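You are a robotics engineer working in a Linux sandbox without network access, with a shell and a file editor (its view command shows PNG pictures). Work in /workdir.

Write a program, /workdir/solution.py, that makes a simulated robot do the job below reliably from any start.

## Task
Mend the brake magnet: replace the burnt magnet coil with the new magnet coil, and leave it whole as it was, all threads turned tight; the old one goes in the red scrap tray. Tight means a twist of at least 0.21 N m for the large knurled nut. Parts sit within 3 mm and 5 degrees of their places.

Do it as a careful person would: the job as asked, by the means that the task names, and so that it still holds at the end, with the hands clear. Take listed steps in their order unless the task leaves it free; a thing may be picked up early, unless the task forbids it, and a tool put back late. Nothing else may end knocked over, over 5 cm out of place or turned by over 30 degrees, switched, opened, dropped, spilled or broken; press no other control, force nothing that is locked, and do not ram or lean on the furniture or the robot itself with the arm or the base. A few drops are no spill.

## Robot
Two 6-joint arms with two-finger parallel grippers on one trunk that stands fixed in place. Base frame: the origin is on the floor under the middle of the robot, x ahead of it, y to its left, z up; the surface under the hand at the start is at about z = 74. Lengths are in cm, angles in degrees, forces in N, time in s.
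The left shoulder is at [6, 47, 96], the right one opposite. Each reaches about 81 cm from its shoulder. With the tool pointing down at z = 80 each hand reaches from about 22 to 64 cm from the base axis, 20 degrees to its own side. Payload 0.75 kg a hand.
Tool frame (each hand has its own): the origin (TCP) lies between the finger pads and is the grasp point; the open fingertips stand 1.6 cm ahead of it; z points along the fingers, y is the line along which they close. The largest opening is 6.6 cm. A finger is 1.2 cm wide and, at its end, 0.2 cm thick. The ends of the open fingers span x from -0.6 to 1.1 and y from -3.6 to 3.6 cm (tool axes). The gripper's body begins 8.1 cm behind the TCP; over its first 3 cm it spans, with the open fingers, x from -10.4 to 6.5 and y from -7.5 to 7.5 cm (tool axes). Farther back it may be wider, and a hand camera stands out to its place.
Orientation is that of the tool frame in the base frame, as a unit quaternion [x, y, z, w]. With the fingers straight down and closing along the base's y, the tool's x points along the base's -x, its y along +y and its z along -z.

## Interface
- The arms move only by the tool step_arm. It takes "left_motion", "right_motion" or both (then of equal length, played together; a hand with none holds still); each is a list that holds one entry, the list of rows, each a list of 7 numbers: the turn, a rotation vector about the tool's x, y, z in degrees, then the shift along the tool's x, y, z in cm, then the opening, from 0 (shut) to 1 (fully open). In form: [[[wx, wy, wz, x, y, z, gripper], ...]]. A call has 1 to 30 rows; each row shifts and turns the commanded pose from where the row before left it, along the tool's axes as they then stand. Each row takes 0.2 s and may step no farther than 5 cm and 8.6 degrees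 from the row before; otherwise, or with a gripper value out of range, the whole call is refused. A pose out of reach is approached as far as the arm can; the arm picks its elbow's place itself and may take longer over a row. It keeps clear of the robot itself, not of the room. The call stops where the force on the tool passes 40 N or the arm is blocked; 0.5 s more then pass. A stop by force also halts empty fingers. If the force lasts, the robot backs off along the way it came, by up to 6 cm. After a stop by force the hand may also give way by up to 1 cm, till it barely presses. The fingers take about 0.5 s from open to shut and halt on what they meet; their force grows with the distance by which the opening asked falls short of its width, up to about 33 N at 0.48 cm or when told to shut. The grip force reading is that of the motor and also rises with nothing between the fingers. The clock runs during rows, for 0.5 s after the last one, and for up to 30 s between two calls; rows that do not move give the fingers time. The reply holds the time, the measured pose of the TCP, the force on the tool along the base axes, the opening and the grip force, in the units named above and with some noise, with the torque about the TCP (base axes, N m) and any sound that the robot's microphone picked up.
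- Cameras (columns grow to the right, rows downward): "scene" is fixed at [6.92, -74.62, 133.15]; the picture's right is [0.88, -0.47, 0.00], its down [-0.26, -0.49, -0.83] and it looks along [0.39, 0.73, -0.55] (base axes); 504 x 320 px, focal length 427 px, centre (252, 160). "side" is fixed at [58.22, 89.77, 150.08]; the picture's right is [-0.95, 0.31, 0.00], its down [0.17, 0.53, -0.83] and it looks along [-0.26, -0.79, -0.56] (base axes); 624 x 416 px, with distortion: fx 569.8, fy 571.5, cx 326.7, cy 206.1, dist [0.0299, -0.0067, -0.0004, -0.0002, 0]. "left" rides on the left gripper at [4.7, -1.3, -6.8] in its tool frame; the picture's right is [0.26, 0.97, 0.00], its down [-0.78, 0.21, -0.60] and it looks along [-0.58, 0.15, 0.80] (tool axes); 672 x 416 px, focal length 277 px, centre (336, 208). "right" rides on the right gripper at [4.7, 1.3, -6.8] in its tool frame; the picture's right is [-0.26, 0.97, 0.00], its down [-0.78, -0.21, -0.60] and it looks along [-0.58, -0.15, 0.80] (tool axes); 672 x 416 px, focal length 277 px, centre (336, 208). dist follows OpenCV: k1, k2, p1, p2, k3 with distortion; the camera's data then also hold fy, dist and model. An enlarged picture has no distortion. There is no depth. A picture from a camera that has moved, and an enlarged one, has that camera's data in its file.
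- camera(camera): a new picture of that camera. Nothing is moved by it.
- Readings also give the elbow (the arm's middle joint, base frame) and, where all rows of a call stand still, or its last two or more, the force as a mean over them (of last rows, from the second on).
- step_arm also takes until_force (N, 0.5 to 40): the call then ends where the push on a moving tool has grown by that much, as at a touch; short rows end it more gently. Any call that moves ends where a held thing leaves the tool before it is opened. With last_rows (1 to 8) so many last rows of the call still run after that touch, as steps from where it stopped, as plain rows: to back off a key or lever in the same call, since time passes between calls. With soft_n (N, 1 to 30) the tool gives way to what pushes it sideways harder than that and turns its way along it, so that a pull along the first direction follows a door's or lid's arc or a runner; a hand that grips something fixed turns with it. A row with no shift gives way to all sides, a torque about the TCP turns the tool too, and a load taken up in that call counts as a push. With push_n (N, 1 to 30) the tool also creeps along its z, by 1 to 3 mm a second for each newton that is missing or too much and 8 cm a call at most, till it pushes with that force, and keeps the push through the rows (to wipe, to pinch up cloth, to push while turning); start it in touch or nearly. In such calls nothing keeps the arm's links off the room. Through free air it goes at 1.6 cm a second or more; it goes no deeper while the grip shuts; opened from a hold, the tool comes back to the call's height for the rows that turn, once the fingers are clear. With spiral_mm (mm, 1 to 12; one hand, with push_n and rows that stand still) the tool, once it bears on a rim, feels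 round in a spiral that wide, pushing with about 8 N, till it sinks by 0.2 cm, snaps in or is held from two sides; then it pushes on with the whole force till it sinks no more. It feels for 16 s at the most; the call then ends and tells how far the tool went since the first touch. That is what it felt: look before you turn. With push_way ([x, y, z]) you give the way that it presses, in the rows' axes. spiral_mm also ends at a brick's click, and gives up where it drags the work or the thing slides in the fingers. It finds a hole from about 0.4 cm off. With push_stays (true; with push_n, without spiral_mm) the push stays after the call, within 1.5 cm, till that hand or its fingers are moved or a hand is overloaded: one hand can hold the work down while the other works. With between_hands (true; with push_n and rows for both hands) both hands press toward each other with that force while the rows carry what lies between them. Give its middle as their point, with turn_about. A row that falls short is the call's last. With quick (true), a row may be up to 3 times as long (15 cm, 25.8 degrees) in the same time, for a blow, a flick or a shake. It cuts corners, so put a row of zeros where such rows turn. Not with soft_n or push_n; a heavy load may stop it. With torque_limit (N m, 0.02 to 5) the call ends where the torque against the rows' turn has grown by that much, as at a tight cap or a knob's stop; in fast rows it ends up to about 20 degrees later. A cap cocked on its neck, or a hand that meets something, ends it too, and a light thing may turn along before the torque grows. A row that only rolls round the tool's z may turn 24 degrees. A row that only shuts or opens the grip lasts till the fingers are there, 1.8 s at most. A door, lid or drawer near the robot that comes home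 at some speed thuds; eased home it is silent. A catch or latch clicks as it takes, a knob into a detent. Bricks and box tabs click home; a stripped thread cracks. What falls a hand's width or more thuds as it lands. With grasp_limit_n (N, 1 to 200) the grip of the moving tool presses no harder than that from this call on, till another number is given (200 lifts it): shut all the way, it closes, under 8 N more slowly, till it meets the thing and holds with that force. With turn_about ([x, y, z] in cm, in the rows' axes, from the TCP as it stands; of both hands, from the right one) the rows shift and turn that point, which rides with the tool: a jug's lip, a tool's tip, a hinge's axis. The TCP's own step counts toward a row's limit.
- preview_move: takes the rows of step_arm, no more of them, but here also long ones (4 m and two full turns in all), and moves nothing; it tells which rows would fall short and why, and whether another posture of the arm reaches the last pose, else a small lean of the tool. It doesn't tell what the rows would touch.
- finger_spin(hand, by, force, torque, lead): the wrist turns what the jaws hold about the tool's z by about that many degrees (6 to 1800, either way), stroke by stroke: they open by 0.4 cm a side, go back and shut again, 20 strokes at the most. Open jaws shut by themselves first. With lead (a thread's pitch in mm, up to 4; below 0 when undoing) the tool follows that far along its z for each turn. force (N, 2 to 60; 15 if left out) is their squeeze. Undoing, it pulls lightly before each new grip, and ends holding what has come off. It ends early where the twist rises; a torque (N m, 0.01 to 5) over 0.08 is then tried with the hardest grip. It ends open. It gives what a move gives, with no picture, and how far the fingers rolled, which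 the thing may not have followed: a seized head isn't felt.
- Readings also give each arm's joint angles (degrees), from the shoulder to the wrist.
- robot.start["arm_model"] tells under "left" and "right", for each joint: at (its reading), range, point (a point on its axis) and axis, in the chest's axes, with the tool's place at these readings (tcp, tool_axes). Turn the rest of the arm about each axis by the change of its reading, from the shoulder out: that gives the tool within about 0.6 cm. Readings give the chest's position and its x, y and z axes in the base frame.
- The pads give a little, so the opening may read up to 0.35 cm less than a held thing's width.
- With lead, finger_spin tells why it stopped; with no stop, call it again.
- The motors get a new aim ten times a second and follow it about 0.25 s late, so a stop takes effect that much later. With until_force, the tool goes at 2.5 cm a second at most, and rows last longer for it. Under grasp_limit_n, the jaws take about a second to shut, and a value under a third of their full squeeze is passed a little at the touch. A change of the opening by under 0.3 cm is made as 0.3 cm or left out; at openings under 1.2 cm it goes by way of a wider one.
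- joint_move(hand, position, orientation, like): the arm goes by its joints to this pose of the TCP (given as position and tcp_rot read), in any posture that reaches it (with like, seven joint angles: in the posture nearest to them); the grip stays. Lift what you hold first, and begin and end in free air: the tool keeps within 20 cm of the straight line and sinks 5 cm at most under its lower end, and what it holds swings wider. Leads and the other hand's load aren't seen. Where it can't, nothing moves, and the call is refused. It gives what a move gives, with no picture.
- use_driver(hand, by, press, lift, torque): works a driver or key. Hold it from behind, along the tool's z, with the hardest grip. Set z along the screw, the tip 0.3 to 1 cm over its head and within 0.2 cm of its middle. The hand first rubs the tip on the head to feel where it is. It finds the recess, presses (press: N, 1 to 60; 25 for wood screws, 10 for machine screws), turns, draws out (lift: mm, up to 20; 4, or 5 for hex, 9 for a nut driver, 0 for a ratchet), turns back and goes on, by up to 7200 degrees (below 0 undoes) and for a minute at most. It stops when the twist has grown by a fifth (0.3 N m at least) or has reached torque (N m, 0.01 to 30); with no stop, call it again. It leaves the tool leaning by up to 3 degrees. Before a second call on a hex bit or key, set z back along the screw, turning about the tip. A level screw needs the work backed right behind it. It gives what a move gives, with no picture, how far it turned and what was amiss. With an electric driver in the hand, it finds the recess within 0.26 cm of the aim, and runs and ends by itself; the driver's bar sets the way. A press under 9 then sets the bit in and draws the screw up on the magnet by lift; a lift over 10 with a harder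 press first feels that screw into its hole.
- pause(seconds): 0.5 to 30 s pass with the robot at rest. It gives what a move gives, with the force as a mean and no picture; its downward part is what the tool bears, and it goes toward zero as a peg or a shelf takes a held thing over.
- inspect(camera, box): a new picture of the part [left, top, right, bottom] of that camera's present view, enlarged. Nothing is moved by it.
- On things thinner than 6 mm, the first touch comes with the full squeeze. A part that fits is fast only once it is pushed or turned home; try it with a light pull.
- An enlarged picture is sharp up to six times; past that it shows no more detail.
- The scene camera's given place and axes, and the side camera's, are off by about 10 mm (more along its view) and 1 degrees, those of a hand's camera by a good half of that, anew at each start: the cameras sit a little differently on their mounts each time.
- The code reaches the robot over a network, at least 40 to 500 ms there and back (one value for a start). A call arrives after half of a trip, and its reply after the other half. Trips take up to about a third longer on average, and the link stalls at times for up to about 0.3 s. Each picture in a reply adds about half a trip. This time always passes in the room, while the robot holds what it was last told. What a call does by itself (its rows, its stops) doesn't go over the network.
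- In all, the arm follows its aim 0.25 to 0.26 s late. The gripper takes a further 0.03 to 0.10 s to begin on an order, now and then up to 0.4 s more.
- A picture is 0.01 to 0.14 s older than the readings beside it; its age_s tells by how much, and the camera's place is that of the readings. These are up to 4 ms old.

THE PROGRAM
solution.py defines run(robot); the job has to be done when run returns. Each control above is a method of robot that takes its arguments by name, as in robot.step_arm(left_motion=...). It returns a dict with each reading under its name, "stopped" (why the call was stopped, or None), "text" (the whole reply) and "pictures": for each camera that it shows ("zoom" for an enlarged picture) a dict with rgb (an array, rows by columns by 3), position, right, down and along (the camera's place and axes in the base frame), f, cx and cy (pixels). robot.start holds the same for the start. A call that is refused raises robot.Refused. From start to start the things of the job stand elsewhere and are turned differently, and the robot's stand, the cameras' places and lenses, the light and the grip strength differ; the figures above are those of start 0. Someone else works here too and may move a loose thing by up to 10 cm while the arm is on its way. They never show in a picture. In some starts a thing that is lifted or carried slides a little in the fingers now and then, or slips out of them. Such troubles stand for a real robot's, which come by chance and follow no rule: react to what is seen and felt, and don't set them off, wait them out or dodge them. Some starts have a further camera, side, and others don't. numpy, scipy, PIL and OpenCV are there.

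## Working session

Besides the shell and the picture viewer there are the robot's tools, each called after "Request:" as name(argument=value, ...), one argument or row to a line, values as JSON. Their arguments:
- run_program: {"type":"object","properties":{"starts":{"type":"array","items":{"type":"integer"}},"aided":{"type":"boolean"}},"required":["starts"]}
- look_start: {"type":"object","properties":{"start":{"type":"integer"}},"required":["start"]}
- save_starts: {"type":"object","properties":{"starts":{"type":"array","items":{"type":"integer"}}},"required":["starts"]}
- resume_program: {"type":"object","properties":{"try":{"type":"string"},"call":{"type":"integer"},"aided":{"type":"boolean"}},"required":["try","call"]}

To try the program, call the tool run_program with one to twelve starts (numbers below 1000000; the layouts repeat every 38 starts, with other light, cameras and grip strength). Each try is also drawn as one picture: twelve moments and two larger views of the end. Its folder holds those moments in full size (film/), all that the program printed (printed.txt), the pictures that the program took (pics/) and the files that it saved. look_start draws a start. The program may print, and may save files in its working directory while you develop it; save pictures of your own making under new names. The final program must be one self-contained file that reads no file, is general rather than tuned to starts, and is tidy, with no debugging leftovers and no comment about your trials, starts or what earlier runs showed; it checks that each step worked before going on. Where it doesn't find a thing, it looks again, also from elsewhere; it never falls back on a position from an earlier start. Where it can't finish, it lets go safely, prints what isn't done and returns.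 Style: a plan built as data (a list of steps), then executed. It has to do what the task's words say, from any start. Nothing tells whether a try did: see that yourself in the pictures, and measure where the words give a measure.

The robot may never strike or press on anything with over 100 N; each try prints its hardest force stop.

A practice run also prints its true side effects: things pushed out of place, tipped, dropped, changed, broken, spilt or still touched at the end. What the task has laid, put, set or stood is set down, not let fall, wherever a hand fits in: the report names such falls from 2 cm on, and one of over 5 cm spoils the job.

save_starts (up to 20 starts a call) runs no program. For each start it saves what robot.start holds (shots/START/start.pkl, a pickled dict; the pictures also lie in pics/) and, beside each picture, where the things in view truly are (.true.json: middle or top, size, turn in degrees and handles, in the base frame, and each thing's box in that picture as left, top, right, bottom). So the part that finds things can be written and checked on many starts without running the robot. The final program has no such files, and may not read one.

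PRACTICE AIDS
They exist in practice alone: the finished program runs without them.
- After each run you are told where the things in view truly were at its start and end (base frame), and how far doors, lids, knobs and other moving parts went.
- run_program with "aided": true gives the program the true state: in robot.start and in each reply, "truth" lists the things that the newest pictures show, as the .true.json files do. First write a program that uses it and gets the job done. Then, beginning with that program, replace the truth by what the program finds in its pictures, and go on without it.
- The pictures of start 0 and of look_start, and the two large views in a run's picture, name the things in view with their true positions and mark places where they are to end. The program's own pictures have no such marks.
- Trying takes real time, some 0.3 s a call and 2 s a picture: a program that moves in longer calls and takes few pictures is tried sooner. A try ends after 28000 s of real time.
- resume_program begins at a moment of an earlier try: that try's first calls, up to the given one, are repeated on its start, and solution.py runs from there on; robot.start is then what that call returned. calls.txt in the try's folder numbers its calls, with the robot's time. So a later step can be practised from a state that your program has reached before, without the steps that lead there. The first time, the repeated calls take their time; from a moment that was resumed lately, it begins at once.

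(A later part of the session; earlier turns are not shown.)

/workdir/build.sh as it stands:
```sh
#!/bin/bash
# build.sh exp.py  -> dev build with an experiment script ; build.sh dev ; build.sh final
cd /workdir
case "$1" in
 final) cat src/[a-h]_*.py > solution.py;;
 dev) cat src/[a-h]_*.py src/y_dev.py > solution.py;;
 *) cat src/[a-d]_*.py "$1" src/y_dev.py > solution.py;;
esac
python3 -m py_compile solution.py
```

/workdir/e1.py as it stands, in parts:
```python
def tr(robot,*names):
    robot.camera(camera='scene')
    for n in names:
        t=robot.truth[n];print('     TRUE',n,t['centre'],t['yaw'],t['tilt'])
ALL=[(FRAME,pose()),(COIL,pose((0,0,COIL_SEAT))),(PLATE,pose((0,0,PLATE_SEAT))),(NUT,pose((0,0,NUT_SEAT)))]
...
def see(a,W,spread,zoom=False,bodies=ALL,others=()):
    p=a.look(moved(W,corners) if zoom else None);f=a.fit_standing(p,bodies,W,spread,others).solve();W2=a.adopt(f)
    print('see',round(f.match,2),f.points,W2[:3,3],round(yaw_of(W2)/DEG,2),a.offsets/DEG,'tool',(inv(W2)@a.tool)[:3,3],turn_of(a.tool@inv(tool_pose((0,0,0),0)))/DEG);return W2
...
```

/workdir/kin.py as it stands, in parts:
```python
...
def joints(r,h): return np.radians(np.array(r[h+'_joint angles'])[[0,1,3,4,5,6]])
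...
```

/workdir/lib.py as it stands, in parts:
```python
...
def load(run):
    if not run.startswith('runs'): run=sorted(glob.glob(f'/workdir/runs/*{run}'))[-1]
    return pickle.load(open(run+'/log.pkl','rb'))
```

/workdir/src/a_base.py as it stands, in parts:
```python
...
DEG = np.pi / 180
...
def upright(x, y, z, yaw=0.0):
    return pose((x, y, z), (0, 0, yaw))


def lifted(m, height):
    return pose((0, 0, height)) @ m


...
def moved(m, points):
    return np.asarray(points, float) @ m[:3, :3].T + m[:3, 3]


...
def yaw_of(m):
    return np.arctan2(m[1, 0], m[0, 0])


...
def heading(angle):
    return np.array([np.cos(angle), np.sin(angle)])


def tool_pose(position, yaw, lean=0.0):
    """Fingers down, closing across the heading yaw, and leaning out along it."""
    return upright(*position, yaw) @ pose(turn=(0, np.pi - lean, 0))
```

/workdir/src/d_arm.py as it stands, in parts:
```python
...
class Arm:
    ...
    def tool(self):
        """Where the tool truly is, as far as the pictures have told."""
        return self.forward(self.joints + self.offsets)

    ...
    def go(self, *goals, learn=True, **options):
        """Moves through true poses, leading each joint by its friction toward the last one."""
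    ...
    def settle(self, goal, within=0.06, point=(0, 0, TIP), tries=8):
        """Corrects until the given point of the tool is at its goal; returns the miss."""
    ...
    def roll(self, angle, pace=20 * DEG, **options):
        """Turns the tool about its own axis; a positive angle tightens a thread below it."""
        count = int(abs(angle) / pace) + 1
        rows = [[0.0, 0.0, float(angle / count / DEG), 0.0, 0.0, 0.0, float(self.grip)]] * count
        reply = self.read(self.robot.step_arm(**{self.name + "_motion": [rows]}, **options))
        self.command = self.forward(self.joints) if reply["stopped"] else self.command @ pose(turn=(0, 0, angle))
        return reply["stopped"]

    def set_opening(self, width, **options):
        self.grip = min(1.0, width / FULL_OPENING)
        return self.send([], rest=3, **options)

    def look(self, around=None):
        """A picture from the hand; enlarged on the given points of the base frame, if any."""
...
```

```bash
cd /workdir && cat src/c_vision.py src/d_arm.py
```

```text
# ---------------------------------------------------------------- fitting shapes to a picture

class Picture:
    """A pinhole picture. Poses of things are given in its camera's frame."""

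    def __init__(self, data):
        self.rgb, self.f = np.asarray(data["rgb"]), data["f"]
        self.centre = np.array([data["cx"], data["cy"]]) - 0.5
        self.size = np.array(self.rgb.shape[1::-1])
        self.camera = axes_pose(data["position"], [data[k] for k in ("right", "down", "along")])
        self.covered = np.zeros(self.rgb.shape[:2], np.uint8)
        self.log = cv2.GaussianBlur(np.log(self.rgb.astype(np.float32) + 25), (0, 0), 0.9)
        self.edge_maps = {}

    def project(self, points):
        return points[..., :2] / np.maximum(points[..., 2:], 0.3) * self.f + self.centre

    def ray(self, pixel):
        return np.r_[(np.asarray(pixel) - self.centre) / self.f, 1.0]

    def shows(self, pixels, margin=4):
        inside = ((pixels > margin) & (pixels < self.size - 1 - margin)).all(-1)
        column, row = np.clip(pixels, 0, self.size - 1).astype(int).T
        return inside & (self.covered[row, column] == 0)

    def cover(self, points):
        hull = cv2.convexHull(self.project(points).round().astype(np.int32))
        cv2.fillConvexPoly(self.covered, hull, 1)

    def edge_map(self, blur):
        """For eight directions, how surely an edge that faces that way passes each pixel."""
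        if not self.edge_maps:
            gx, gy = (weighted(cv2.Sobel(self.log, -1, i, 1 - i, scale=1 / 8)) for i in (1, 0))
            xx, xy, yy = (cv2.blur((a * b).sum(2), (3, 3)) for a, b in ((gx, gx), (gx, gy), (gy, gy)))
            maps = []
            for c, s in heading(np.arange(8) * np.pi / 8).T.tolist():
                across = np.sqrt(np.maximum(c * c * xx + 2 * c * s * xy + s * s * yy, 0))
                along = np.sqrt(np.maximum(xx + yy - across ** 2, 0))
                excess = np.maximum(across - 2 * along, 0)
                maps.append(excess / (excess + 0.012))
            self.edge_maps[0] = np.array(maps)
        if blur not in self.edge_maps:
            self.edge_maps[blur] = np.array([cv2.GaussianBlur(m, (0, 0), blur) for m in self.edge_maps[0]])
        return self.edge_maps[blur]

    def nearest_edges(self, pixels, normals, reach):
        """Offset along each normal to the nearest clear edge, and how clear that edge is."""
        steps = np.arange(-reach - 1, reach + 2)
        profile = 0
        for shift in range(-2, 3):
            start = pixels + shift * normals[:, ::-1] * (-1, 1)
            grid = (start[:, None] + steps[:, None] * normals[:, None]).astype(np.float32)
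            profile = profile + cv2.remap(self.log, grid, None, cv2.INTER_LINEAR,
                                          borderMode=cv2.BORDER_REPLICATE) / 5
        slope = norm(weighted((profile[:, 2:] - profile[:, :-2]) / 2), axis=2)
        before, at, after = slope[:, :-2], slope[:, 1:-1], slope[:, 2:]
        steps = steps[2:-2]
        merit = ((at >= before) & (at > after)) * np.minimum(at, 0.05) * np.exp(-1.4 * (steps / reach) ** 2)
        best = np.arange(len(pixels)), merit.argmax(1)
        fine = (before - after)[best] / np.minimum(2 * (before - 2 * at + after)[best], -1e-9)
        clarity = (merit[best] > 0) * np.clip((at[best] - 0.007) / 0.02, 0, 1)
        return steps[best[1]] + np.clip(fine, -0.5, 0.5), clarity


def weighted(gradient):
    """Colour steps count for more than steps in brightness, which shadows make too."""
    return gradient - 0.42 * gradient.mean(-1, keepdims=True)


def visible_edges(picture, place, bodies, others=()):
    """Edge points in view: (points, pixels, normals).

    bodies are (shapes, pose) in the frame that place takes to the camera's; others are
    (shapes, pose) in the camera's frame and only hide things.
    """
    edges = []
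    for shapes, at in bodies:
        eye = inv(place @ at)[:3, 3]
        own = np.vstack([curve for shape in shapes for curve in shape.outline(eye)])
        edges.append(np.c_[moved(at, own[:, :3]), own[:, 3:] @ at[:3, :3].T])
    points, ways = np.hsplit(np.vstack(edges), 2)
    seen = moved(place, points)
    pixels = picture.project(seen)
    along = picture.project(moved(place, points + 0.01 * ways)) - pixels
    length = norm(along, axis=1)
    keep = (seen[:, 2] > 1) & picture.shows(pixels) & (length * seen[:, 2] > 0.003 * picture.f)
    with np.errstate(all="ignore"):
        for shapes, at in [(shapes, place @ at) for shapes, at in bodies] + list(others):
            start = moved(inv(at), seen)
            for shape in shapes:
                enter, leave = shape.span(start, inv(at)[:3, 3] - start)
                keep &= ~((enter < leave) & (leave > 0) & (enter < 1))
    return points[keep], pixels[keep], along[keep, ::-1] * (-1, 1) / length[keep, None]


class Fit:
    """Fits the pose place(x) of some bodies to a picture, x being normal with a given spread."""

    def __init__(self, picture, place, covariance, bodies, others=()):
        self.picture, self.place, self.bodies, self.others = picture, place, bodies, others
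        self.root = np.linalg.cholesky(covariance)
        self.count = len(covariance)
        self.x, self.covariance, self.match, self.points = np.zeros(self.count), covariance, 0.0, 0

    def linearise(self, z):
        points, pixels, normals = visible_edges(self.picture, self.place(self.root @ z), self.bodies, self.others)
        nudged = [self.picture.project(moved(self.place(self.root @ (z + step)), points))
                  for step in 1e-3 * np.eye(self.count)]
        return pixels, normals, np.stack([(p - pixels) / 1e-3 for p in nudged], -1)

    def guesses(self):
        """Rough fits, the best first, from an annealed random search: (score, z)."""
        pixels, normals, motion = self.linearise(np.zeros(self.count))
        if len(pixels) < 20:
            return []
        pixels, normals, motion = (a[::len(pixels) // 150 + 1] for a in (pixels, normals, motion))
        facing = np.round(np.arctan2(normals[:, 1], normals[:, 0]) * 8 / np.pi).astype(int) % 8
        flat = motion.reshape(-1, self.count)
        random = np.random.default_rng(0)
        z = random.normal(size=(3000, self.count))
        for blur in (5, 5, 2.5, 2.5, 1, 1):
            at = np.clip(pixels + (z @ flat.T).reshape(len(z), -1, 2) + 0.5, 0, self.picture.size - 1).astype(int)
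            score = self.picture.edge_map(blur)[facing, at[..., 1], at[..., 0]].mean(1) - 0.002 * (z * z).sum(1)
            order = np.argsort(-score)[:30]
            best = list(zip(score[order], z[order]))
            spread = np.linalg.cholesky(inv(flat.T @ flat / len(pixels) / blur ** 2 + 4 * np.eye(self.count)))
            z = np.vstack([z[order], np.repeat(z[order], 30, 0) + random.normal(size=(900, self.count)) @ spread.T * 0.6])
        return best

    def refine(self, z):
        for reach in (6, 4, 3, 3):
            pixels, normals, motion = self.linearise(z)
            if len(pixels) < 20:
                return
            slope = np.einsum("nc,nck->nk", normals, motion)
            offset, clarity = self.picture.nearest_edges(pixels, normals, reach)
            step = np.zeros(self.count)
            for width in np.geomspace(reach / 2, 0.8, 5):
                weight = clarity / (1 + ((slope @ step - offset) / width) ** 2) ** 2 / 2
                information = slope.T @ (weight[:, None] * slope) + np.eye(self.count)
                step = np.linalg.solve(information, slope.T @ (weight * offset) - z)
            z = z + step
        match = np.mean(clarity * (abs(slope @ step - offset) < 0.9))
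        if match > self.match:
            self.x, self.match, self.points = self.root @ z, match, len(pixels)
            self.covariance = self.root @ inv(information) @ self.root.T

    def solve(self):
        for _, z in self.guesses()[:30:15] + [(0, np.zeros(self.count))]:
            self.refine(z)
        return self


# ---------------------------------------------------------------- one arm with its camera

JOINTS = [0, 1, 3, 4, 5, 6]  # the third reading is not a joint of this arm
OFFSET_SPREAD = np.array([0.8, 0.7, 1.0, 2.5, 2.5, 2.5]) * DEG  # of true joint angles about the readings


class Arm:
    def __init__(self, robot, name):
        self.robot, self.name = robot, name
        start, model = robot.start, robot.start["arm_model"][name]
        chest = axes_pose(start["chest position"], start["chest axes"])
        self.zero = np.array(model["at"])[JOINTS] * DEG
        self.limits = np.array(model["range"])[JOINTS] * DEG
        self.pivots = moved(chest, np.array(model["point"])[JOINTS])
        axes = np.array(model["axis"])[JOINTS] @ chest[:3, :3].T
        self.axes = axes / norm(axes, axis=1, keepdims=True)
        self.zero_tool = chest @ axes_pose(model["tcp"], model["tool_axes"])
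        self.shoulder = self.pivots[1]
        self.side = side = np.sign(self.shoulder[1])
        self.drawn_mount = axes_pose((4.73, -1.265 * side, -6.8), [
            (0.256 * side, 0.967, 0), (-0.776, 0.206 * side, -0.5965), (-0.5765, 0.153 * side, 0.803)])
        self.mount = self.drawn_mount  # the camera in the tool frame
        self.offsets, self.offsets_covariance = np.zeros(6), np.diag(OFFSET_SPREAD ** 2)
        # How far the command must lead each joint to drive it backward, and forward.
        self.lead = np.array([[-0.2, -1.4, -0.4, 0.2, -0.3, -0.1], [0.1, 0.1, 0.6, 0.3, 0.2, 0.1]]) * DEG
        self.grip = 1.0
        self.read(start)
        self.command = self.forward(self.joints)

    def forward(self, joints, with_jacobian=False):
        m, axes, pivots = np.eye(4), [], []
        for axis, pivot, angle in zip(self.axes, self.pivots, joints - self.zero):
            axes.append(m[:3, :3] @ axis)
            pivots.append(moved(m, pivot))
            turn = cv2.Rodrigues(axis * angle)[0]
            m = m @ pose(pivot - turn @ pivot, turn)
        m = m @ self.zero_tool
        if with_jacobian:
            return m, np.vstack([np.transpose(axes), np.cross(axes, m[:3, 3] - np.array(pivots)).T])
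        return m

    def inverse(self, goal, joints):
        """The joint angles near the given ones that come nearest to the goal."""
        joints = np.array(joints)
        for _ in range(40):
            m, jacobian = self.forward(joints, True)
            error = np.r_[turn_of(goal @ inv(m)), goal[:3, 3] - m[:3, 3]]
            jacobian[:3] *= 20
            error[:3] *= 20
            step = np.linalg.solve(jacobian.T @ jacobian + 0.05 * np.eye(6), jacobian.T @ error)
            joints += step * min(1, 0.3 / (abs(step).max() + 1e-12))
            joints[2] = max(joints[2], STRAIGHT_ELBOW)
            if abs(step).max() < 1e-5:
                break
        return joints

    def read(self, reply):
        self.reply = reply
        measured = pose(reply[self.name + "_position"], Rotation.from_quat(reply[self.name + "_tcp_rot"]).as_matrix())
        self.joints = self.inverse(measured, np.array(reply[self.name + "_joint angles"])[JOINTS] * DEG)
        self.opening = reply[self.name + "_gripper_width"]
        self.force = np.array(reply[self.name + "_force"])
        return reply

    @property
    def tool(self):
        """Where the tool truly is, as far as the pictures have told."""
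        return self.forward(self.joints + self.offsets)

    def send(self, commands, pace=2.5, rest=0, **options):
        """Runs straight through the commanded poses, then holds still for some rows."""
        rows = []
        for goal in commands:
            step = inv(self.command) @ goal
            turn, shift = turn_of(step), step[:3, 3]
            count = int(max(norm(shift) / pace, norm(turn) / (8 * DEG))) + 1
            for k in range(count):
                along = pose(turn=-turn * k / count)[:3, :3] @ shift / count
                rows.append([*(turn / count / DEG).tolist(), *along.tolist(), float(self.grip)])
            self.command = goal
        rows += [[0.0] * 6 + [float(self.grip)]] * rest
        for first in range(0, len(rows), 30):
            reply = self.read(self.robot.step_arm(**{self.name + "_motion": [rows[first:first + 30]]}, **options))
            if reply["stopped"]:
                self.command = self.forward(self.joints)
                return reply["stopped"]
        return None

    def go(self, *goals, learn=True, **options):
        """Moves through true poses, leading each joint by its friction toward the last one."""
        commands, wanted = [], self.joints
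        for goal in goals:
            before, wanted = wanted, self.inverse(goal, wanted + self.offsets) - self.offsets
            way = np.sign(wanted - before) * (abs(wanted - before) > 0.03 * DEG)
            lead = np.where(way == 0, self.lead.mean(0), np.where(way > 0, self.lead[1], self.lead[0]))
            ordered = wanted + lead
            ordered[2] = max(ordered[2], STRAIGHT_ELBOW)
            commands.append(self.forward(ordered))
        stopped = self.send(commands, **options)
        if learn and not stopped:
            surplus = np.clip(ordered - self.joints - lead, -0.5 * DEG, 0.5 * DEG)
            for row, sign in enumerate((-1, 1)):
                self.lead[row] += 0.7 * surplus * (way == sign)
        return stopped

    def settle(self, goal, within=0.06, point=(0, 0, TIP), tries=8):
        """Corrects until the given point of the tool is at its goal; returns the miss."""
        for attempt in range(tries + 1):
            miss = moved(self.tool, point) - moved(goal, point)
            near = norm(miss[:2]) < within and abs(miss[2]) < 2 * within
            if attempt == tries or near and norm(turn_of(goal @ inv(self.tool))) < 0.4 * DEG + within / 10:
                return miss
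            self.go(goal, rest=1)

    def roll(self, angle, pace=20 * DEG, **options):
        """Turns the tool about its own axis; a positive angle tightens a thread below it."""
        count = int(abs(angle) / pace) + 1
        rows = [[0.0, 0.0, float(angle / count / DEG), 0.0, 0.0, 0.0, float(self.grip)]] * count
        reply = self.read(self.robot.step_arm(**{self.name + "_motion": [rows]}, **options))
        self.command = self.forward(self.joints) if reply["stopped"] else self.command @ pose(turn=(0, 0, angle))
        return reply["stopped"]

    def set_opening(self, width, **options):
        self.grip = min(1.0, width / FULL_OPENING)
        return self.send([], rest=3, **options)

    def look(self, around=None):
        """A picture from the hand; enlarged on the given points of the base frame, if any."""
        if around is None:
            data = self.robot.camera(camera=self.name)["pictures"][self.name]
        else:
            whole = Picture(self.robot.start["pictures"][self.name])
            pixels = whole.project(moved(inv(self.tool @ self.mount), around))
            low, high = np.clip([pixels.min(0) - 12, pixels.max(0) + 12], 0, whole.size)
            half = np.clip(((high - low) / whole.size).max(), 0.3, 1) * whole.size / 2
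            middle = np.clip((low + high) / 2, half, whole.size - half)
            box = np.r_[middle - half, middle + half].round().astype(int).tolist()
            data = self.robot.inspect(camera=self.name, box=box)["pictures"]["zoom"]
        picture = Picture(data)
        self.joints = self.inverse(picture.camera @ inv(self.drawn_mount), self.joints)
        for side in (-1, 1):
            picture.cover(moved(inv(self.mount), (FINGER_HULL + (0, self.opening / 2, 0)) * (1, side, 1)))
        return picture

    def find_mount(self, picture):
        """Finds how the camera sits on the hand from the outlines of the fingers."""
        picture.covered[:] = 0
        fingers, mount, best = [(finger_edges(self.opening), np.eye(4))], self.drawn_mount, None
        spread = np.diag(np.r_[[0.45] * 3, [0.5 * DEG] * 3] ** 2)
        for ahead in (-1.2, -0.6, 0, 0.6, 1.2):
            def place(x, ahead=ahead):
                return inv(mount @ pose(x[:3] + (0, 0, ahead), x[3:]))
            fit = Fit(picture, place, spread, fingers).solve()
            if best is None or fit.match > best.match:
                best = fit
        self.mount = inv(best.place(best.x))
        return best.match

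    def fit_standing(self, picture, bodies, at, spread, others=()):
        """A fit of bodies that stand upright near a pose, and of the arm's offsets with them."""
        def where(x):
            return pose((x[6], x[7], x[9])) @ at @ pose(turn=(0, 0, x[8]))

        def place(x):
            return inv(self.forward(joints + offsets + x[:6]) @ self.mount) @ where(x)

        joints, offsets = self.joints, self.offsets
        covariance = np.diag(np.r_[[0.06 * DEG] * 3, [0.15 * DEG] * 3, spread[0], spread[0], spread[1], 0.04] ** 2)
        covariance[:6, :6] += self.offsets_covariance
        fit = Fit(picture, place, covariance, bodies, others)
        fit.where = where
        return fit

    def adopt(self, fit):
        """Takes over the offsets that a fit found; returns the pose of its bodies."""
        self.offsets, self.offsets_covariance = self.offsets + fit.x[:6], fit.covariance[:6, :6]
        return fit.where(fit.x)


STRAIGHT_ELBOW = 14 * DEG
```

```bash
cd /workdir && cat src/y_dev.py e0.py; echo -----; diff e0.py e1.py; cat lib.py m2.py mont.py; ls runs runs/008*/ runs/008*/pics
```

```text
# ---------------------------------------------------------------- dev wrapper
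import pickle as _pickle, traceback as _tb
np.set_printoptions(precision=2, suppress=True, linewidth=200, sign=' ')
class _Logger:
    def __init__(s, robot):
        s._r = robot; s.start = robot.start; s.Refused = robot.Refused; s.log = [('start', {}, robot.start)]; s.truth = {t['name']: t for t in robot.start.get('truth', [])}
    def __getattr__(s, name):
        def call(**k):
            try: r = getattr(s._r, name)(**k)
            except s.Refused as e:
                s.log.append((name, k, {'refused': str(e)})); print('   REFUSED', name, e); raise
            s.log.append((name, k, r)); s.truth.update({t['name']: t for t in r.get('truth', [])})
            extra = [l for l in r.get('text', '').split('\n') if not l.startswith(('time:', 'left_', 'right_', 'chest', 'left joints', 'right joints', 'taken')) and 'it has an f' not in l]
            if extra or r.get('stopped'): print(f'   [{len(s.log)-1} {name} t={r.get("time")}]', r.get('stopped'), extra)
            return r
        return call
_run = run
def run(robot):
    lg = _Logger(robot)
    try: _run(lg)
    except Exception: print(_tb.format_exc())
    finally: _pickle.dump(lg.log, open('log.pkl', 'wb'))
def tr(robot,*names):
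    robot.camera(camera='scene')
    for n in names:
        t=robot.truth[n];print('     TRUE',n,t['centre'],t['yaw'],t['tilt'])
ALL=[(FRAME,pose()),(COIL,pose((0,0,COIL_SEAT))),(PLATE,pose((0,0,PLATE_SEAT))),(NUT,pose((0,0,NUT_SEAT)))]
corners=np.array([(x,y,z) for x in (-5.5,5.5) for y in (-6.5,6.5) for z in (0,2.2)]+[(0,0,10.4)])
def see(a,W,spread,zoom=False,bodies=ALL,others=()):
    p=a.look(moved(W,corners) if zoom else None);f=a.fit_standing(p,bodies,W,spread,others).solve();W2=a.adopt(f)
    print('see',round(f.match,2),f.points,W2[:3,3],round(yaw_of(W2)/DEG,2),a.offsets/DEG,'tool',(inv(W2)@a.tool)[:3,3],turn_of(a.tool@inv(tool_pose((0,0,0),0)))/DEG);return W2
def setup(robot):
    t=robot.truth['brake magnet frame'];W=upright(*t['centre'][:2],74,(t['yaw']+90)*DEG)
    arms={h:Arm(robot,h) for h in ('left','right')}
    a=min(arms.values(),key=lambda a:norm(a.shoulder[:2]-W[:2,3]));o=[x for x in arms.values() if x is not a][0]
    print(a.find_mount(Picture(robot.start['pictures'][a.name])))
    o.go(tool_pose((28,32*o.side,104),0))
    return a,o,W
-----
16a17,43
> def run(robot):
>     a,o,W=setup(robot)
>     yaw=-a.side*30*DEG
>     a.go(tool_pose((*(W[:2,3]-2*heading(yaw)),100),yaw))
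>     a.go(tool_pose((*(W[:2,3]-2*heading(yaw)),93),yaw),rest=2)
>     W=see(a,W,(1,4*DEG))
>     a.go(tool_pose((*(W[:2,3]-1*heading(yaw)),89),yaw),rest=2)
>     W=see(a,W,(.3,1*DEG),True)
>     a.set_opening(4.4)
>     a.roll(120*DEG-a.joints[5])
>     yaw=yaw_of(a.tool)+np.pi
>     z=84.5
>     a.settle(tool_pose((*W[:2,3],z+2.5),yaw),.15)
>     W=see(a,W,(.1,.5*DEG),True)
>     for k in range(14):
>         g=tool_pose((*W[:2,3],z),yaw)
>         m=a.settle(g,.1,tries=4)
>         a.set_opening(0);z0=a.tool[2,3]
>         print(k,'miss',m,'opening',a.opening,a.reply[a.name+'_gripper_force'],(inv(W)@a.tool)[:3,3])
>         a.roll(-240*DEG);z1=a.tool[2,3];print('   rolled',a.joints/DEG,(inv(W)@a.tool)[:3,3],a.reply[a.name+'_ft_torque'],a.force)
>         here=a.tool;a.go(lifted(here,.6),learn=False,rest=1);z2=a.tool[2,3]
>         print('   rise',round(z1-z0,2),round(z2-z1,2),a.force,a.opening)
>         tr(robot,'large knurled nut','brake magnet frame')
>         if z2-z1>.35: break
>         a.go(here,learn=False)
>         a.set_opening(4.4);a.roll(240*DEG);z+=.1
>     a.go(lifted(a.tool,1.5),rest=2);a.look();tr(robot,'large knurled nut')
import pickle,time,types,glob,sys,json
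exec(''.join(open(f).read() for f in sorted(glob.glob('/workdir/src/[a-h]_*.py'))))
np.set_printoptions(precision=2,suppress=True,linewidth=220,sign=' ',floatmode='fixed')
def load(run):
    if not run.startswith('runs'): run=sorted(glob.glob(f'/workdir/runs/*{run}'))[-1]
    return pickle.load(open(run+'/log.pkl','rb'))
import sys,glob,cv2
from mont import mont
# usage: m2.py out cols scale files...
out,cols,scale=sys.argv[1],int(sys.argv[2]),float(sys.argv[3])
ims=[]
for f in sys.argv[4:]:
    im=cv2.imread(f)[:,:,::-1].copy(); cv2.putText(im,f.split('/')[-1][:-4],(4,14),0,.5,(0,255,0),1); ims.append(im)
mont(ims,cols,out,scale)
import pickle,numpy as np,cv2,sys
def mont(ims,cols,name,scale=1):
    h=max(i.shape[0] for i in ims);w=max(i.shape[1] for i in ims)
    rows=(len(ims)+cols-1)//cols
    M=np.zeros((rows*h,cols*w,3),np.uint8)
    for k,i in enumerate(ims):
        M[k//cols*h:k//cols*h+i.shape[0],k%cols*w:k%cols*w+i.shape[1]]=i
    if scale!=1: M=cv2.resize(M,None,fx=scale,fy=scale,interpolation=cv2.INTER_AREA)
    cv2.imwrite(name,M[:,:,::-1])
if __name__=='__main__':
    for cam in ['scene','side','left']:
        for a in (0,12,24):
            ims=[]
            for s in range(a,a+12):
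                d=pickle.load(open(f'shots/{s}/start.pkl','rb'))
                im=d['pictures'][cam]['rgb'].copy()
                cv2.putText(im,str(s),(5,20),0,.7,(255,255,0),2)
                ims.append(im)
            mont(ims,3,f'v/{cam}{a}.png')
runs:
003_start0
004_start3
005_start3
006_start14
006_start26
006_start3
007_start3
008_start3

runs/008_start3/:
calls.txt
film
film.png
log.pkl
pics
printed.txt
solution.py

runs/008_start3/pics:
000_left.json
000_left.png
000_right.json
000_right.png
000_scene.json
000_scene.png
000_side.json
000_side.png
005_right.json
005_right.png
007_zoom.json
007_zoom.png
013_zoom.json
013_zoom.png
021_scene.json
021_scene.png
032_scene.json
032_scene.png
045_scene.json
045_scene.png
055_scene.json
055_scene.png
068_scene.json
068_scene.png
080_scene.json
080_scene.png
091_scene.json
091_scene.png
103_scene.json
103_scene.png
115_scene.json
115_scene.png
125_scene.json
125_scene.png
127_right.json
127_right.png
128_scene.json
128_scene.png
```

View /workdir/runs/008_start3/pics/127_right.png

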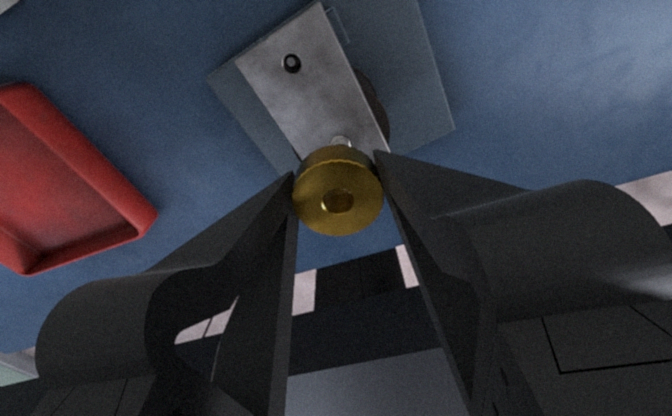

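View /workdir/runs/008_start3/film.png

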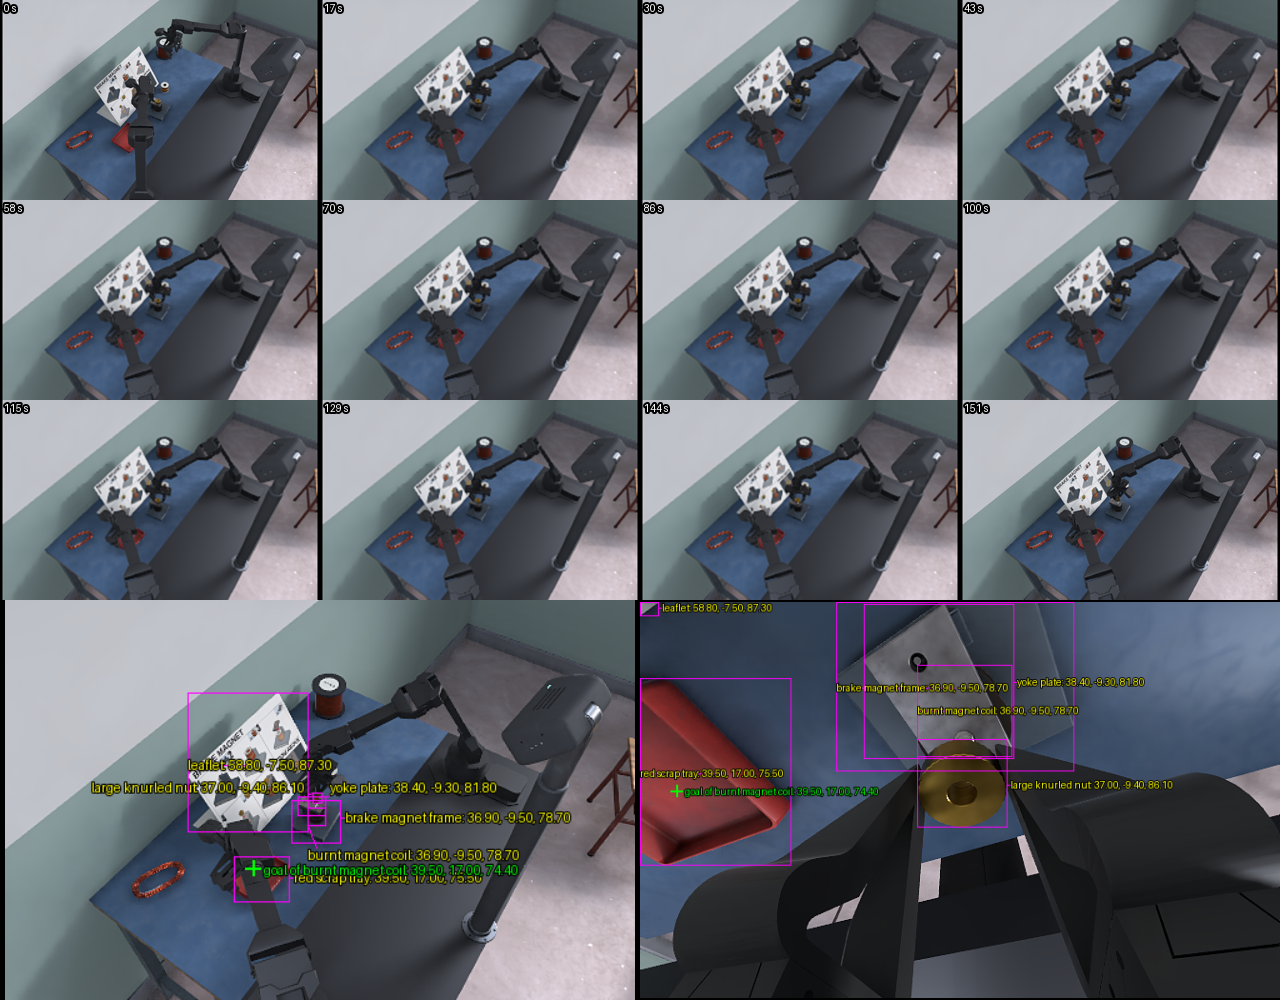

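```bash
cd /workdir && cat runs/008_start3/printed.txt | tail -30; tail -8 runs/008_start3/calls.txt; cat shots/3/pics/000_scene.true.json | head -c 3500
```

```text
   rolled [  50.2    33.32   81.75    0.3    65.26 -119.99] [ 0.15 -0.06 11.22] [0.22, -0.08, -0.04] [-1.7 -3.4 -4.7]
   rise 0.12 0.01 [  0.3   0.8 -14. ] 2.97
     TRUE large knurled nut [37.0, -9.5, 83.9] 29.0 0
     TRUE brake magnet frame [37.0, -9.5, 78.8] -83.0 0
5 miss [ 0.03  0.04  0.02] opening 3.08 32.8 [  0.1    0.04  11.06]
   rolled [  50.1    33.4    81.7     0.2    65.17 -120.16] [ 0.27 -0.11 11.18] [-0.31, 0.15, -0.04] [ 2.6  1.6  0.4]
   rise 0.11 0.11 [  3.    3.5 -16.6] 3.05
     TRUE large knurled nut [37.0, -9.5, 84.0] -88.0 0
     TRUE brake magnet frame [37.0, -9.5, 78.7] -83.0 0
6 miss [-0.01 -0.03 -0.13] opening 3.11 33.2 [ 0.14 -0.04 10.97]
   rolled [  50.08   33.57   81.64    0.51   65.25 -119.97] [ 0.19 -0.08 11.05] [-0.16, 0.23, -0.06] [ 2.3  2.2  4.8]
   rise 0.08 0.02 [  3.    3.2 -17.2] 3.11
     TRUE large knurled nut [37.0, -9.5, 84.1] 149.0 0
     TRUE brake magnet frame [37.0, -9.5, 78.7] -83.0 0
7 miss [ 0.04  0.07 -0.05] opening 2.97 33.0 [  0.11   0.07  11.19]
   rolled [  50.06   33.57   81.19    0.26   65.83 -120.22] [ 0.3  -0.11 11.27] [-0.24, 0.03, -0.03] [-2.8 -4.2  0.2]
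   rise 0.08 0.04 [  7.    8.9 -17.2] 2.97
     TRUE large knurled nut [36.9, -9.5, 84.2] 29.0 0
     TRUE brake magnet frame [36.9, -9.5, 78.7] -82.0 0
8 miss [ 0.04 -0.02 -0.  ] opening 3.11 33.2 [  0.09   0.02  11.32]
   rolled [  50.17   33.26   81.44    0.23   65.72 -119.87] [ 0.2  -0.08 11.42] [0.08, -0.18, -0.02] [-5.5 -7.1  0. ]
   rise 0.1 0.03 [  0.5   0.6 -19.6] 3.11
     TRUE large knurled nut [36.9, -9.5, 84.3] -92.0 0
     TRUE brake magnet frame [36.9, -9.5, 78.7] -82.0 0
9 miss [ 0.07 -0.06 -0.02] opening 3.08 33.7 [ 0.12 -0.07 11.42]
   rolled [  50.24   33.07   81.76    0.4    65.57 -120.46] [ 0.06 -0.07 11.42] [0.18, -0.17, 0.0] [ 2.   0.3 -0.8]
   rise 0.01 0.44 [ 0.4  1.1 -5.4] 3.08
     TRUE large knurled nut [36.9, -9.5, 84.8] 147.0 0
     TRUE brake magnet frame [36.9, -9.5, 78.7] -82.0 0
     TRUE large knurled nut [37.0, -9.4, 86.1] 147.0 0
100 144.0 s step_arm
101 145.4 s step_arm
102 148.6 s step_arm
103 149.7 s step_arm
104 149.8 s camera
105 151.0 s step_arm
106 151.1 s camera
107 151.3 s camera
{"time_s": 0.0, "things": [{"name": "brake magnet frame", "centre": [37.0, -9.5, 78.7], "size": [13.0, 11.0, 9.5], "yaw": -83.0, "tilt": 0, "foot_top_z": [74.0, 83.5], "box": [232, 163, 268, 194]}, {"name": "new magnet coil", "centre": [43.4, -26.6, 76.5], "size": [5.1, 5.1, 5.0], "yaw": -94.0, "tilt": 0, "foot_top_z": [74.0, 79.0], "box": [253, 131, 266, 148]}, {"name": "yoke plate", "centre": [38.5, -9.3, 81.8], "size": [4.0, 7.5, 1.1], "yaw": -83.0, "tilt": 0, "foot_top_z": [81.3, 82.4], "box": [236, 161, 256, 172]}, {"name": "large knurled nut", "centre": [37.0, -9.5, 83.4], "size": [3.2, 3.0, 2.0], "yaw": -83.0, "tilt": 0, "foot_top_z": [82.4, 84.4], "box": [245, 158, 253, 167]}, {"name": "burnt magnet coil", "centre": [37.0, -9.5, 78.7], "size":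 [5.1, 5.1, 5.0], "yaw": -83.0, "tilt": 0, "foot_top_z": [76.2, 81.2], "box": [242, 166, 256, 180]}, {"name": "scrap", "top": [39.5, 17.0, 74.4], "size": [14.4, 12.4], "yaw": -90.0}, {"name": "red scrap tray", "centre": [39.5, 17.0, 75.5], "size": [15.0, 13.0, 3.0], "yaw": -90.0, "tilt": 0, "foot_top_z": [74.0, 77.0], "box": [175, 196, 210, 245]}, {"name": "leaflet", "centre": [58.8, -7.5, 87.3], "size": [42.0, 19.3, 26.5], "yaw": -89.0, "tilt": 0, "foot_top_z": [74.0, 100.5], "box": [146, 74, 250, 203]}]}
```

```bash
cd /workdir && cat > src/y_dev.py <<'EOF'
# ---------------------------------------------------------------- dev wrapper
import pickle as _pickle, traceback as _tb, builtins as _bi
np.set_printoptions(precision=2, suppress=True, linewidth=200, sign=' ')
RESUME = globals().get('RESUME')
_quiet = [False]
def print(*a, **k):
    if not _quiet[0]: _bi.print(*a, **k)
class _Logger:
    def __init__(s, robot):
        s._r = robot; s.Refused = robot.Refused; s.old = []
        s.start = robot.start
        if RESUME:
            s.old = _pickle.load(open(f'/workdir/runs/{RESUME[0]}/log.pkl', 'rb'))[:RESUME[1] + 1]; s.start = s.old[0][2]; _quiet[0] = True
        s.log = [('start', {}, s.start)]; s.truth = {t['name']: t for t in s.start.get('truth', [])}
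    def __getattr__(s, name):
        def call(**k):
            if len(s.log) < len(s.old):
                n, _, r = s.old[len(s.log)]
                assert n == name, f'replay diverged at {len(s.log)}: {n} vs {name}'
                s.log.append(s.old[len(s.log)]); s.truth.update({t['name']: t for t in r.get('truth', [])})
                _quiet[0] = len(s.log) < len(s.old)
                if 'refused' in r: raise s.Refused(r['refused'])
                return r
            try: r = getattr(s._r, name)(**k)
            except s.Refused as e:
                s.log.append((name, k, {'refused': str(e)})); print('   REFUSED', name, e); raise
            s.log.append((name, k, r)); s.truth.update({t['name']: t for t in r.get('truth', [])})
            extra = [l for l in r.get('text', '').split('\n') if not l.startswith(('time:', 'left_', 'right_', 'chest', 'left joints', 'right joints', 'taken')) and 'it has an f' not in l]
            if extra or r.get('stopped'): print(f'   [{len(s.log)-1} {name} t={r.get("time")}]', r.get('stopped'), extra)
            return r
        return call
_run = run
def run(robot):
    lg = _Logger(robot)
    try: _run(lg)
    except Exception: _bi.print(_tb.format_exc())
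    finally: _pickle.dump(lg.log, open('log.pkl', 'wb'))
EOF
cat e1.py > e2.py; cat >> e2.py <<'EOF'
    # --- park the nut
    top=W[:2,3]
    yaw0=30*DEG
    a.go(lifted(a.tool,2));a.roll(-a.joints[5]+40*DEG)
    a.go(tool_pose((*top,90),yaw0),rest=2)
    a.look(moved(W,[(-2,-2,8),(5,2,8),(-2,2,8),(5,-2,8)]))
    spot=np.array([28.,-22.])
    a.go(tool_pose((*spot,90),yaw0),tool_pose((*spot,78),yaw0),rest=2)
    a.look();a.look(moved(a.tool,[(-2,-2,0),(2,2,3),(-2,2,0),(2,-2,3)]));tr(robot,'large knurled nut');print(a.tool[:3,3])
    for z in (77,76.6,76.3,76.1,75.9,75.7):
        a.go(tool_pose((*spot,z),yaw0),learn=False,rest=2);print(z,a.tool[:3,3],a.force)
    a.set_opening(5);a.go(tool_pose((*spot,82),yaw0),rest=2);a.look();tr(robot,'large knurled nut')
    # --- plate
    a.set_opening(6.6)
    yp=yaw_of(W)
    a.go(tool_pose((*spot,90),yaw0),tool_pose((*top,90),yp),rest=2)
    B=ALL[:3]
    W=see(a,W,(.3,1*DEG),True,B)
    g=moved(W,(1.5,0,0))[:2]
    a.settle(tool_pose((*g,86),yp),.1)
    a.look(moved(W,[(-1,-1,8),(5,1,9.5),(-1,1,8),(5,-1,9.5)]))
    W=see(a,W,(.1,.5*DEG),True,B)
    yp=yaw_of(W);g=moved(W,(1.5,0,0))[:2]
    print(a.settle(tool_pose((*g,83.05),yp),.1))
    a.set_opening(0);print(a.opening);a.look()
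    a.go(lifted(a.tool,1));a.go(tool_pose((*g,86),yp),rest=2);a.look();tr(robot,'yoke plate','brake magnet frame');print(a.tool[:3,3],a.force)
    spot=np.array([27.,-9.])+(0,13)
    a.go(tool_pose((*g,88),yp),tool_pose((*spot,88),yp),tool_pose((*spot,78),yp),rest=2);a.look();tr(robot,'yoke plate')
    for z in (76.5,76,75.8,75.6,75.4):
        a.go(tool_pose((*spot,z),yp),learn=False,rest=2);print(z,a.tool[:3,3],a.force)
    a.set_opening(6);a.go(tool_pose((*spot,81),yp),rest=2);a.look();tr(robot,'yoke plate');a.look(moved(upright(*spot,74,yp),[(-4,-2,0),(4,2,1),(-4,2,0),(4,-2,1)]))
    # --- coil
    a.set_opening(6.6)
    a.go(tool_pose((*spot,90),yp),tool_pose((*top,88),yp),rest=2)
    B=ALL[:2]
    W=see(a,W,(.3,1*DEG),True,B);top=W[:2,3]
    a.look(moved(W,[(-2.5,-2.5,7),(5,2.5,9.5),(-2.5,2.5,7),(5,-2.5,9.5)]))
    print(a.settle(tool_pose((*top,84),yp),.1))
    print(a.settle(tool_pose((*top,80.5),yp),.1))
    a.set_opening(0);print(a.opening);a.look()
    for z in (82,84,86,88,89):
        a.go(tool_pose((*top,z),yp),rest=1);print(z,(inv(W)@a.tool)[:3,3],a.force)
    a.look();tr(robot,'burnt magnet coil','brake magnet frame')
    spot=np.array([38.,-19.5])
    a.go(tool_pose((*(top-4*heading(yp)),90),yp),rest=2);a.look()
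    a.go(tool_pose((*(top+(-2,-6)),90),yp),rest=2);a.look();a.look(moved(W,[(-1,-1,2),(5,2.5,9.5),(-1,1,2),(5,-2.5,9.5),(0,0,9.5)]))
RESUME=('008_start3',107)
EOF
./build.sh e2.py
```

```text
(no output)
```

Request:
resume_program(
  try="008_start3",
  call=107,
  aided=true,
)

```text
start 3: the program ran to its end; ended at 228 s after 72 calls; force stops 0; side effects: bm burnt is still touched; picture: runs/009_start3/film.png
truly, at the start (base frame, cm): brake magnet frame middle [37.0, -9.5, 78.7], turned -83.0 degrees; new magnet coil middle [43.4, -26.6, 76.5], turned -94.0 degrees; yoke plate middle [38.5, -9.3, 81.8], turned -83.0 degrees; large knurled nut middle [37.0, -9.5, 83.4], turned -83.0 degrees; burnt magnet coil middle [37.0, -9.5, 78.7], turned -83.0 degrees; scrap top [39.5, 17.0, 74.4], turned -90.0 degrees; red scrap tray middle [39.5, 17.0, 75.5], turned -90.0 degrees; leaflet middle [58.8, -7.5, 87.3], turned -89.0 degrees
truly, at the end (base frame, cm): brake magnet frame middle [36.9, -9.5, 78.7], turned -82.0 degrees; new magnet coil middle [43.4, -26.6, 76.5], turned -94.0 degrees; yoke plate middle [27.3, 4.1, 74.5], turned -83.0 degrees; large knurled nut middle [27.9, -22.0, 75.0], turned 5.0 degrees; burnt magnet coil middle [35.3, -15.5, 88.3], turned -82.0 degrees; scrap top [39.5, 17.0, 74.4], turned -90.0 degrees; leaflet middle [58.8, -7.5, 87.3], turned -89.0 degrees; red scrap tray middle [39.5, 17.0, 75.5], turned -90.0 degrees
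     TRUE large knurled nut [37.0, -9.4, 86.1] 147.0 0
     TRUE large knurled nut [27.8, -22.2, 77.1] 5.0 0
[ 27.92 -22.17  78.14]
77 [ 28.07 -22.06  77.02] [-2.  -3.1  2.7]
76.6 [ 28.06 -22.1   76.65] [ 1.   0.9  3. ]
76.3 [ 28.03 -22.08  76.39] [-3.2 -3.5  3.3]
76.1 [ 28.07 -22.04  76.19] [-3.  -3.5  2.6]
75.9 [ 28.16 -21.91  76.02] [-2.3 -3.1  4. ]
75.7 [ 28.17 -21.91  76.01] [ 1.   0.5  9.5]
     TRUE large knurled nut [27.9, -22.0, 75.0] 5.0 0
see 0.77 504 [36.86 -9.5  73.97] 5.21 [ 0.07 -0.02 -0.1  -0.18 -0.6  -0.51] tool [-0.19  0.09 15.81] [ 0.    0.18  5.29]
see 0.65 371 [36.88 -9.46 73.98] 5.2 [ 0.05 -0.09  0.01 -0.17 -0.69 -0.54] tool [  1.38   0.03  12.05] [ 0.2  -0.15  5.16]
[-0.08  0.03  0.11]
3.95
     TRUE yoke plate [38.3, -9.3, 84.5] -83.0 0
     TRUE brake magnet frame [36.9, -9.5, 78.7] -82.0 0
[38.13 -9.28 85.85] [ 1.4  0.4 -7. ]
     TRUE yoke plate [27.2, 3.9, 76.5] -83.0 0
76.5 [ 27.04   3.74  76.25] [-3.3 -8.3  0.1]
76 [ 27.04   3.76  75.82] [-4.5 -8.7  1.6]
75.8 [ 27.09   3.98  75.81] [ -6.4 -12.    2. ]
75.6 [ 27.14   4.05  75.81] [ 4.1  9.6 -5.8]
75.4 [ 27.21   4.06  75.79] [ -5.9 -13.1   8.1]
     TRUE yoke plate [27.3, 4.1, 74.5] -83.0 0
see 0.56 458 [36.7  -9.63 73.97] 5.26 [ 0.04 -0.03 -0.04 -0.04 -0.35 -0.54] tool [  0.08   0.1   14.76] [ 0.24  0.09  5.11]
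[ 0.01  0.1   0.04]
[-0.03 -0.03  0.06]
5.01
82 [-0.28 -0.03  7.4 ] [ 1.4  3.4 -9.6]
84 [-0.3  -0.01  9.62] [ 1.3  2.7 -9.8]
86 [-0.02 -0.27 12.03] [ 1.2  1.2 -9.6]
88 [-0.08 -0.07 13.79] [ 1.3  2.1 -9.5]
89 [-0.02  0.07 15.07] [ 2.6  3.  -9.4]
     TRUE burnt magnet coil [37.2, -9.5, 87.2] -82.0 1
     TRUE brake magnet frame [36.9, -9.5, 78.7] -82.0 0
```

```bash
cd /workdir && ls runs/009_start3/pics/*.png | grep -v scene | tr '\n' ' '; f=$(ls runs/009_start3/pics/*.png | grep -v -e scene -e 000_); python3 m2.py v/a.png 3 0.8 $(echo "$f" | head -9);  python3 m2.py v/b.png 3 0.8 $(echo "$f" | tail -n +10)
```

```text
runs/009_start3/pics/136_zoom.png runs/009_start3/pics/139_right.png runs/009_start3/pics/140_zoom.png runs/009_start3/pics/151_right.png runs/009_start3/pics/155_zoom.png runs/009_start3/pics/159_zoom.png runs/009_start3/pics/160_zoom.png runs/009_start3/pics/169_right.png runs/009_start3/pics/172_right.png runs/009_start3/pics/175_right.png runs/009_start3/pics/184_right.png runs/009_start3/pics/186_zoom.png runs/009_start3/pics/189_zoom.png runs/009_start3/pics/190_zoom.png runs/009_start3/pics/195_right.png runs/009_start3/pics/202_right.png runs/009_start3/pics/205_right.png runs/009_start3/pics/207_right.png runs/009_start3/pics/208_zoom.png 
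```

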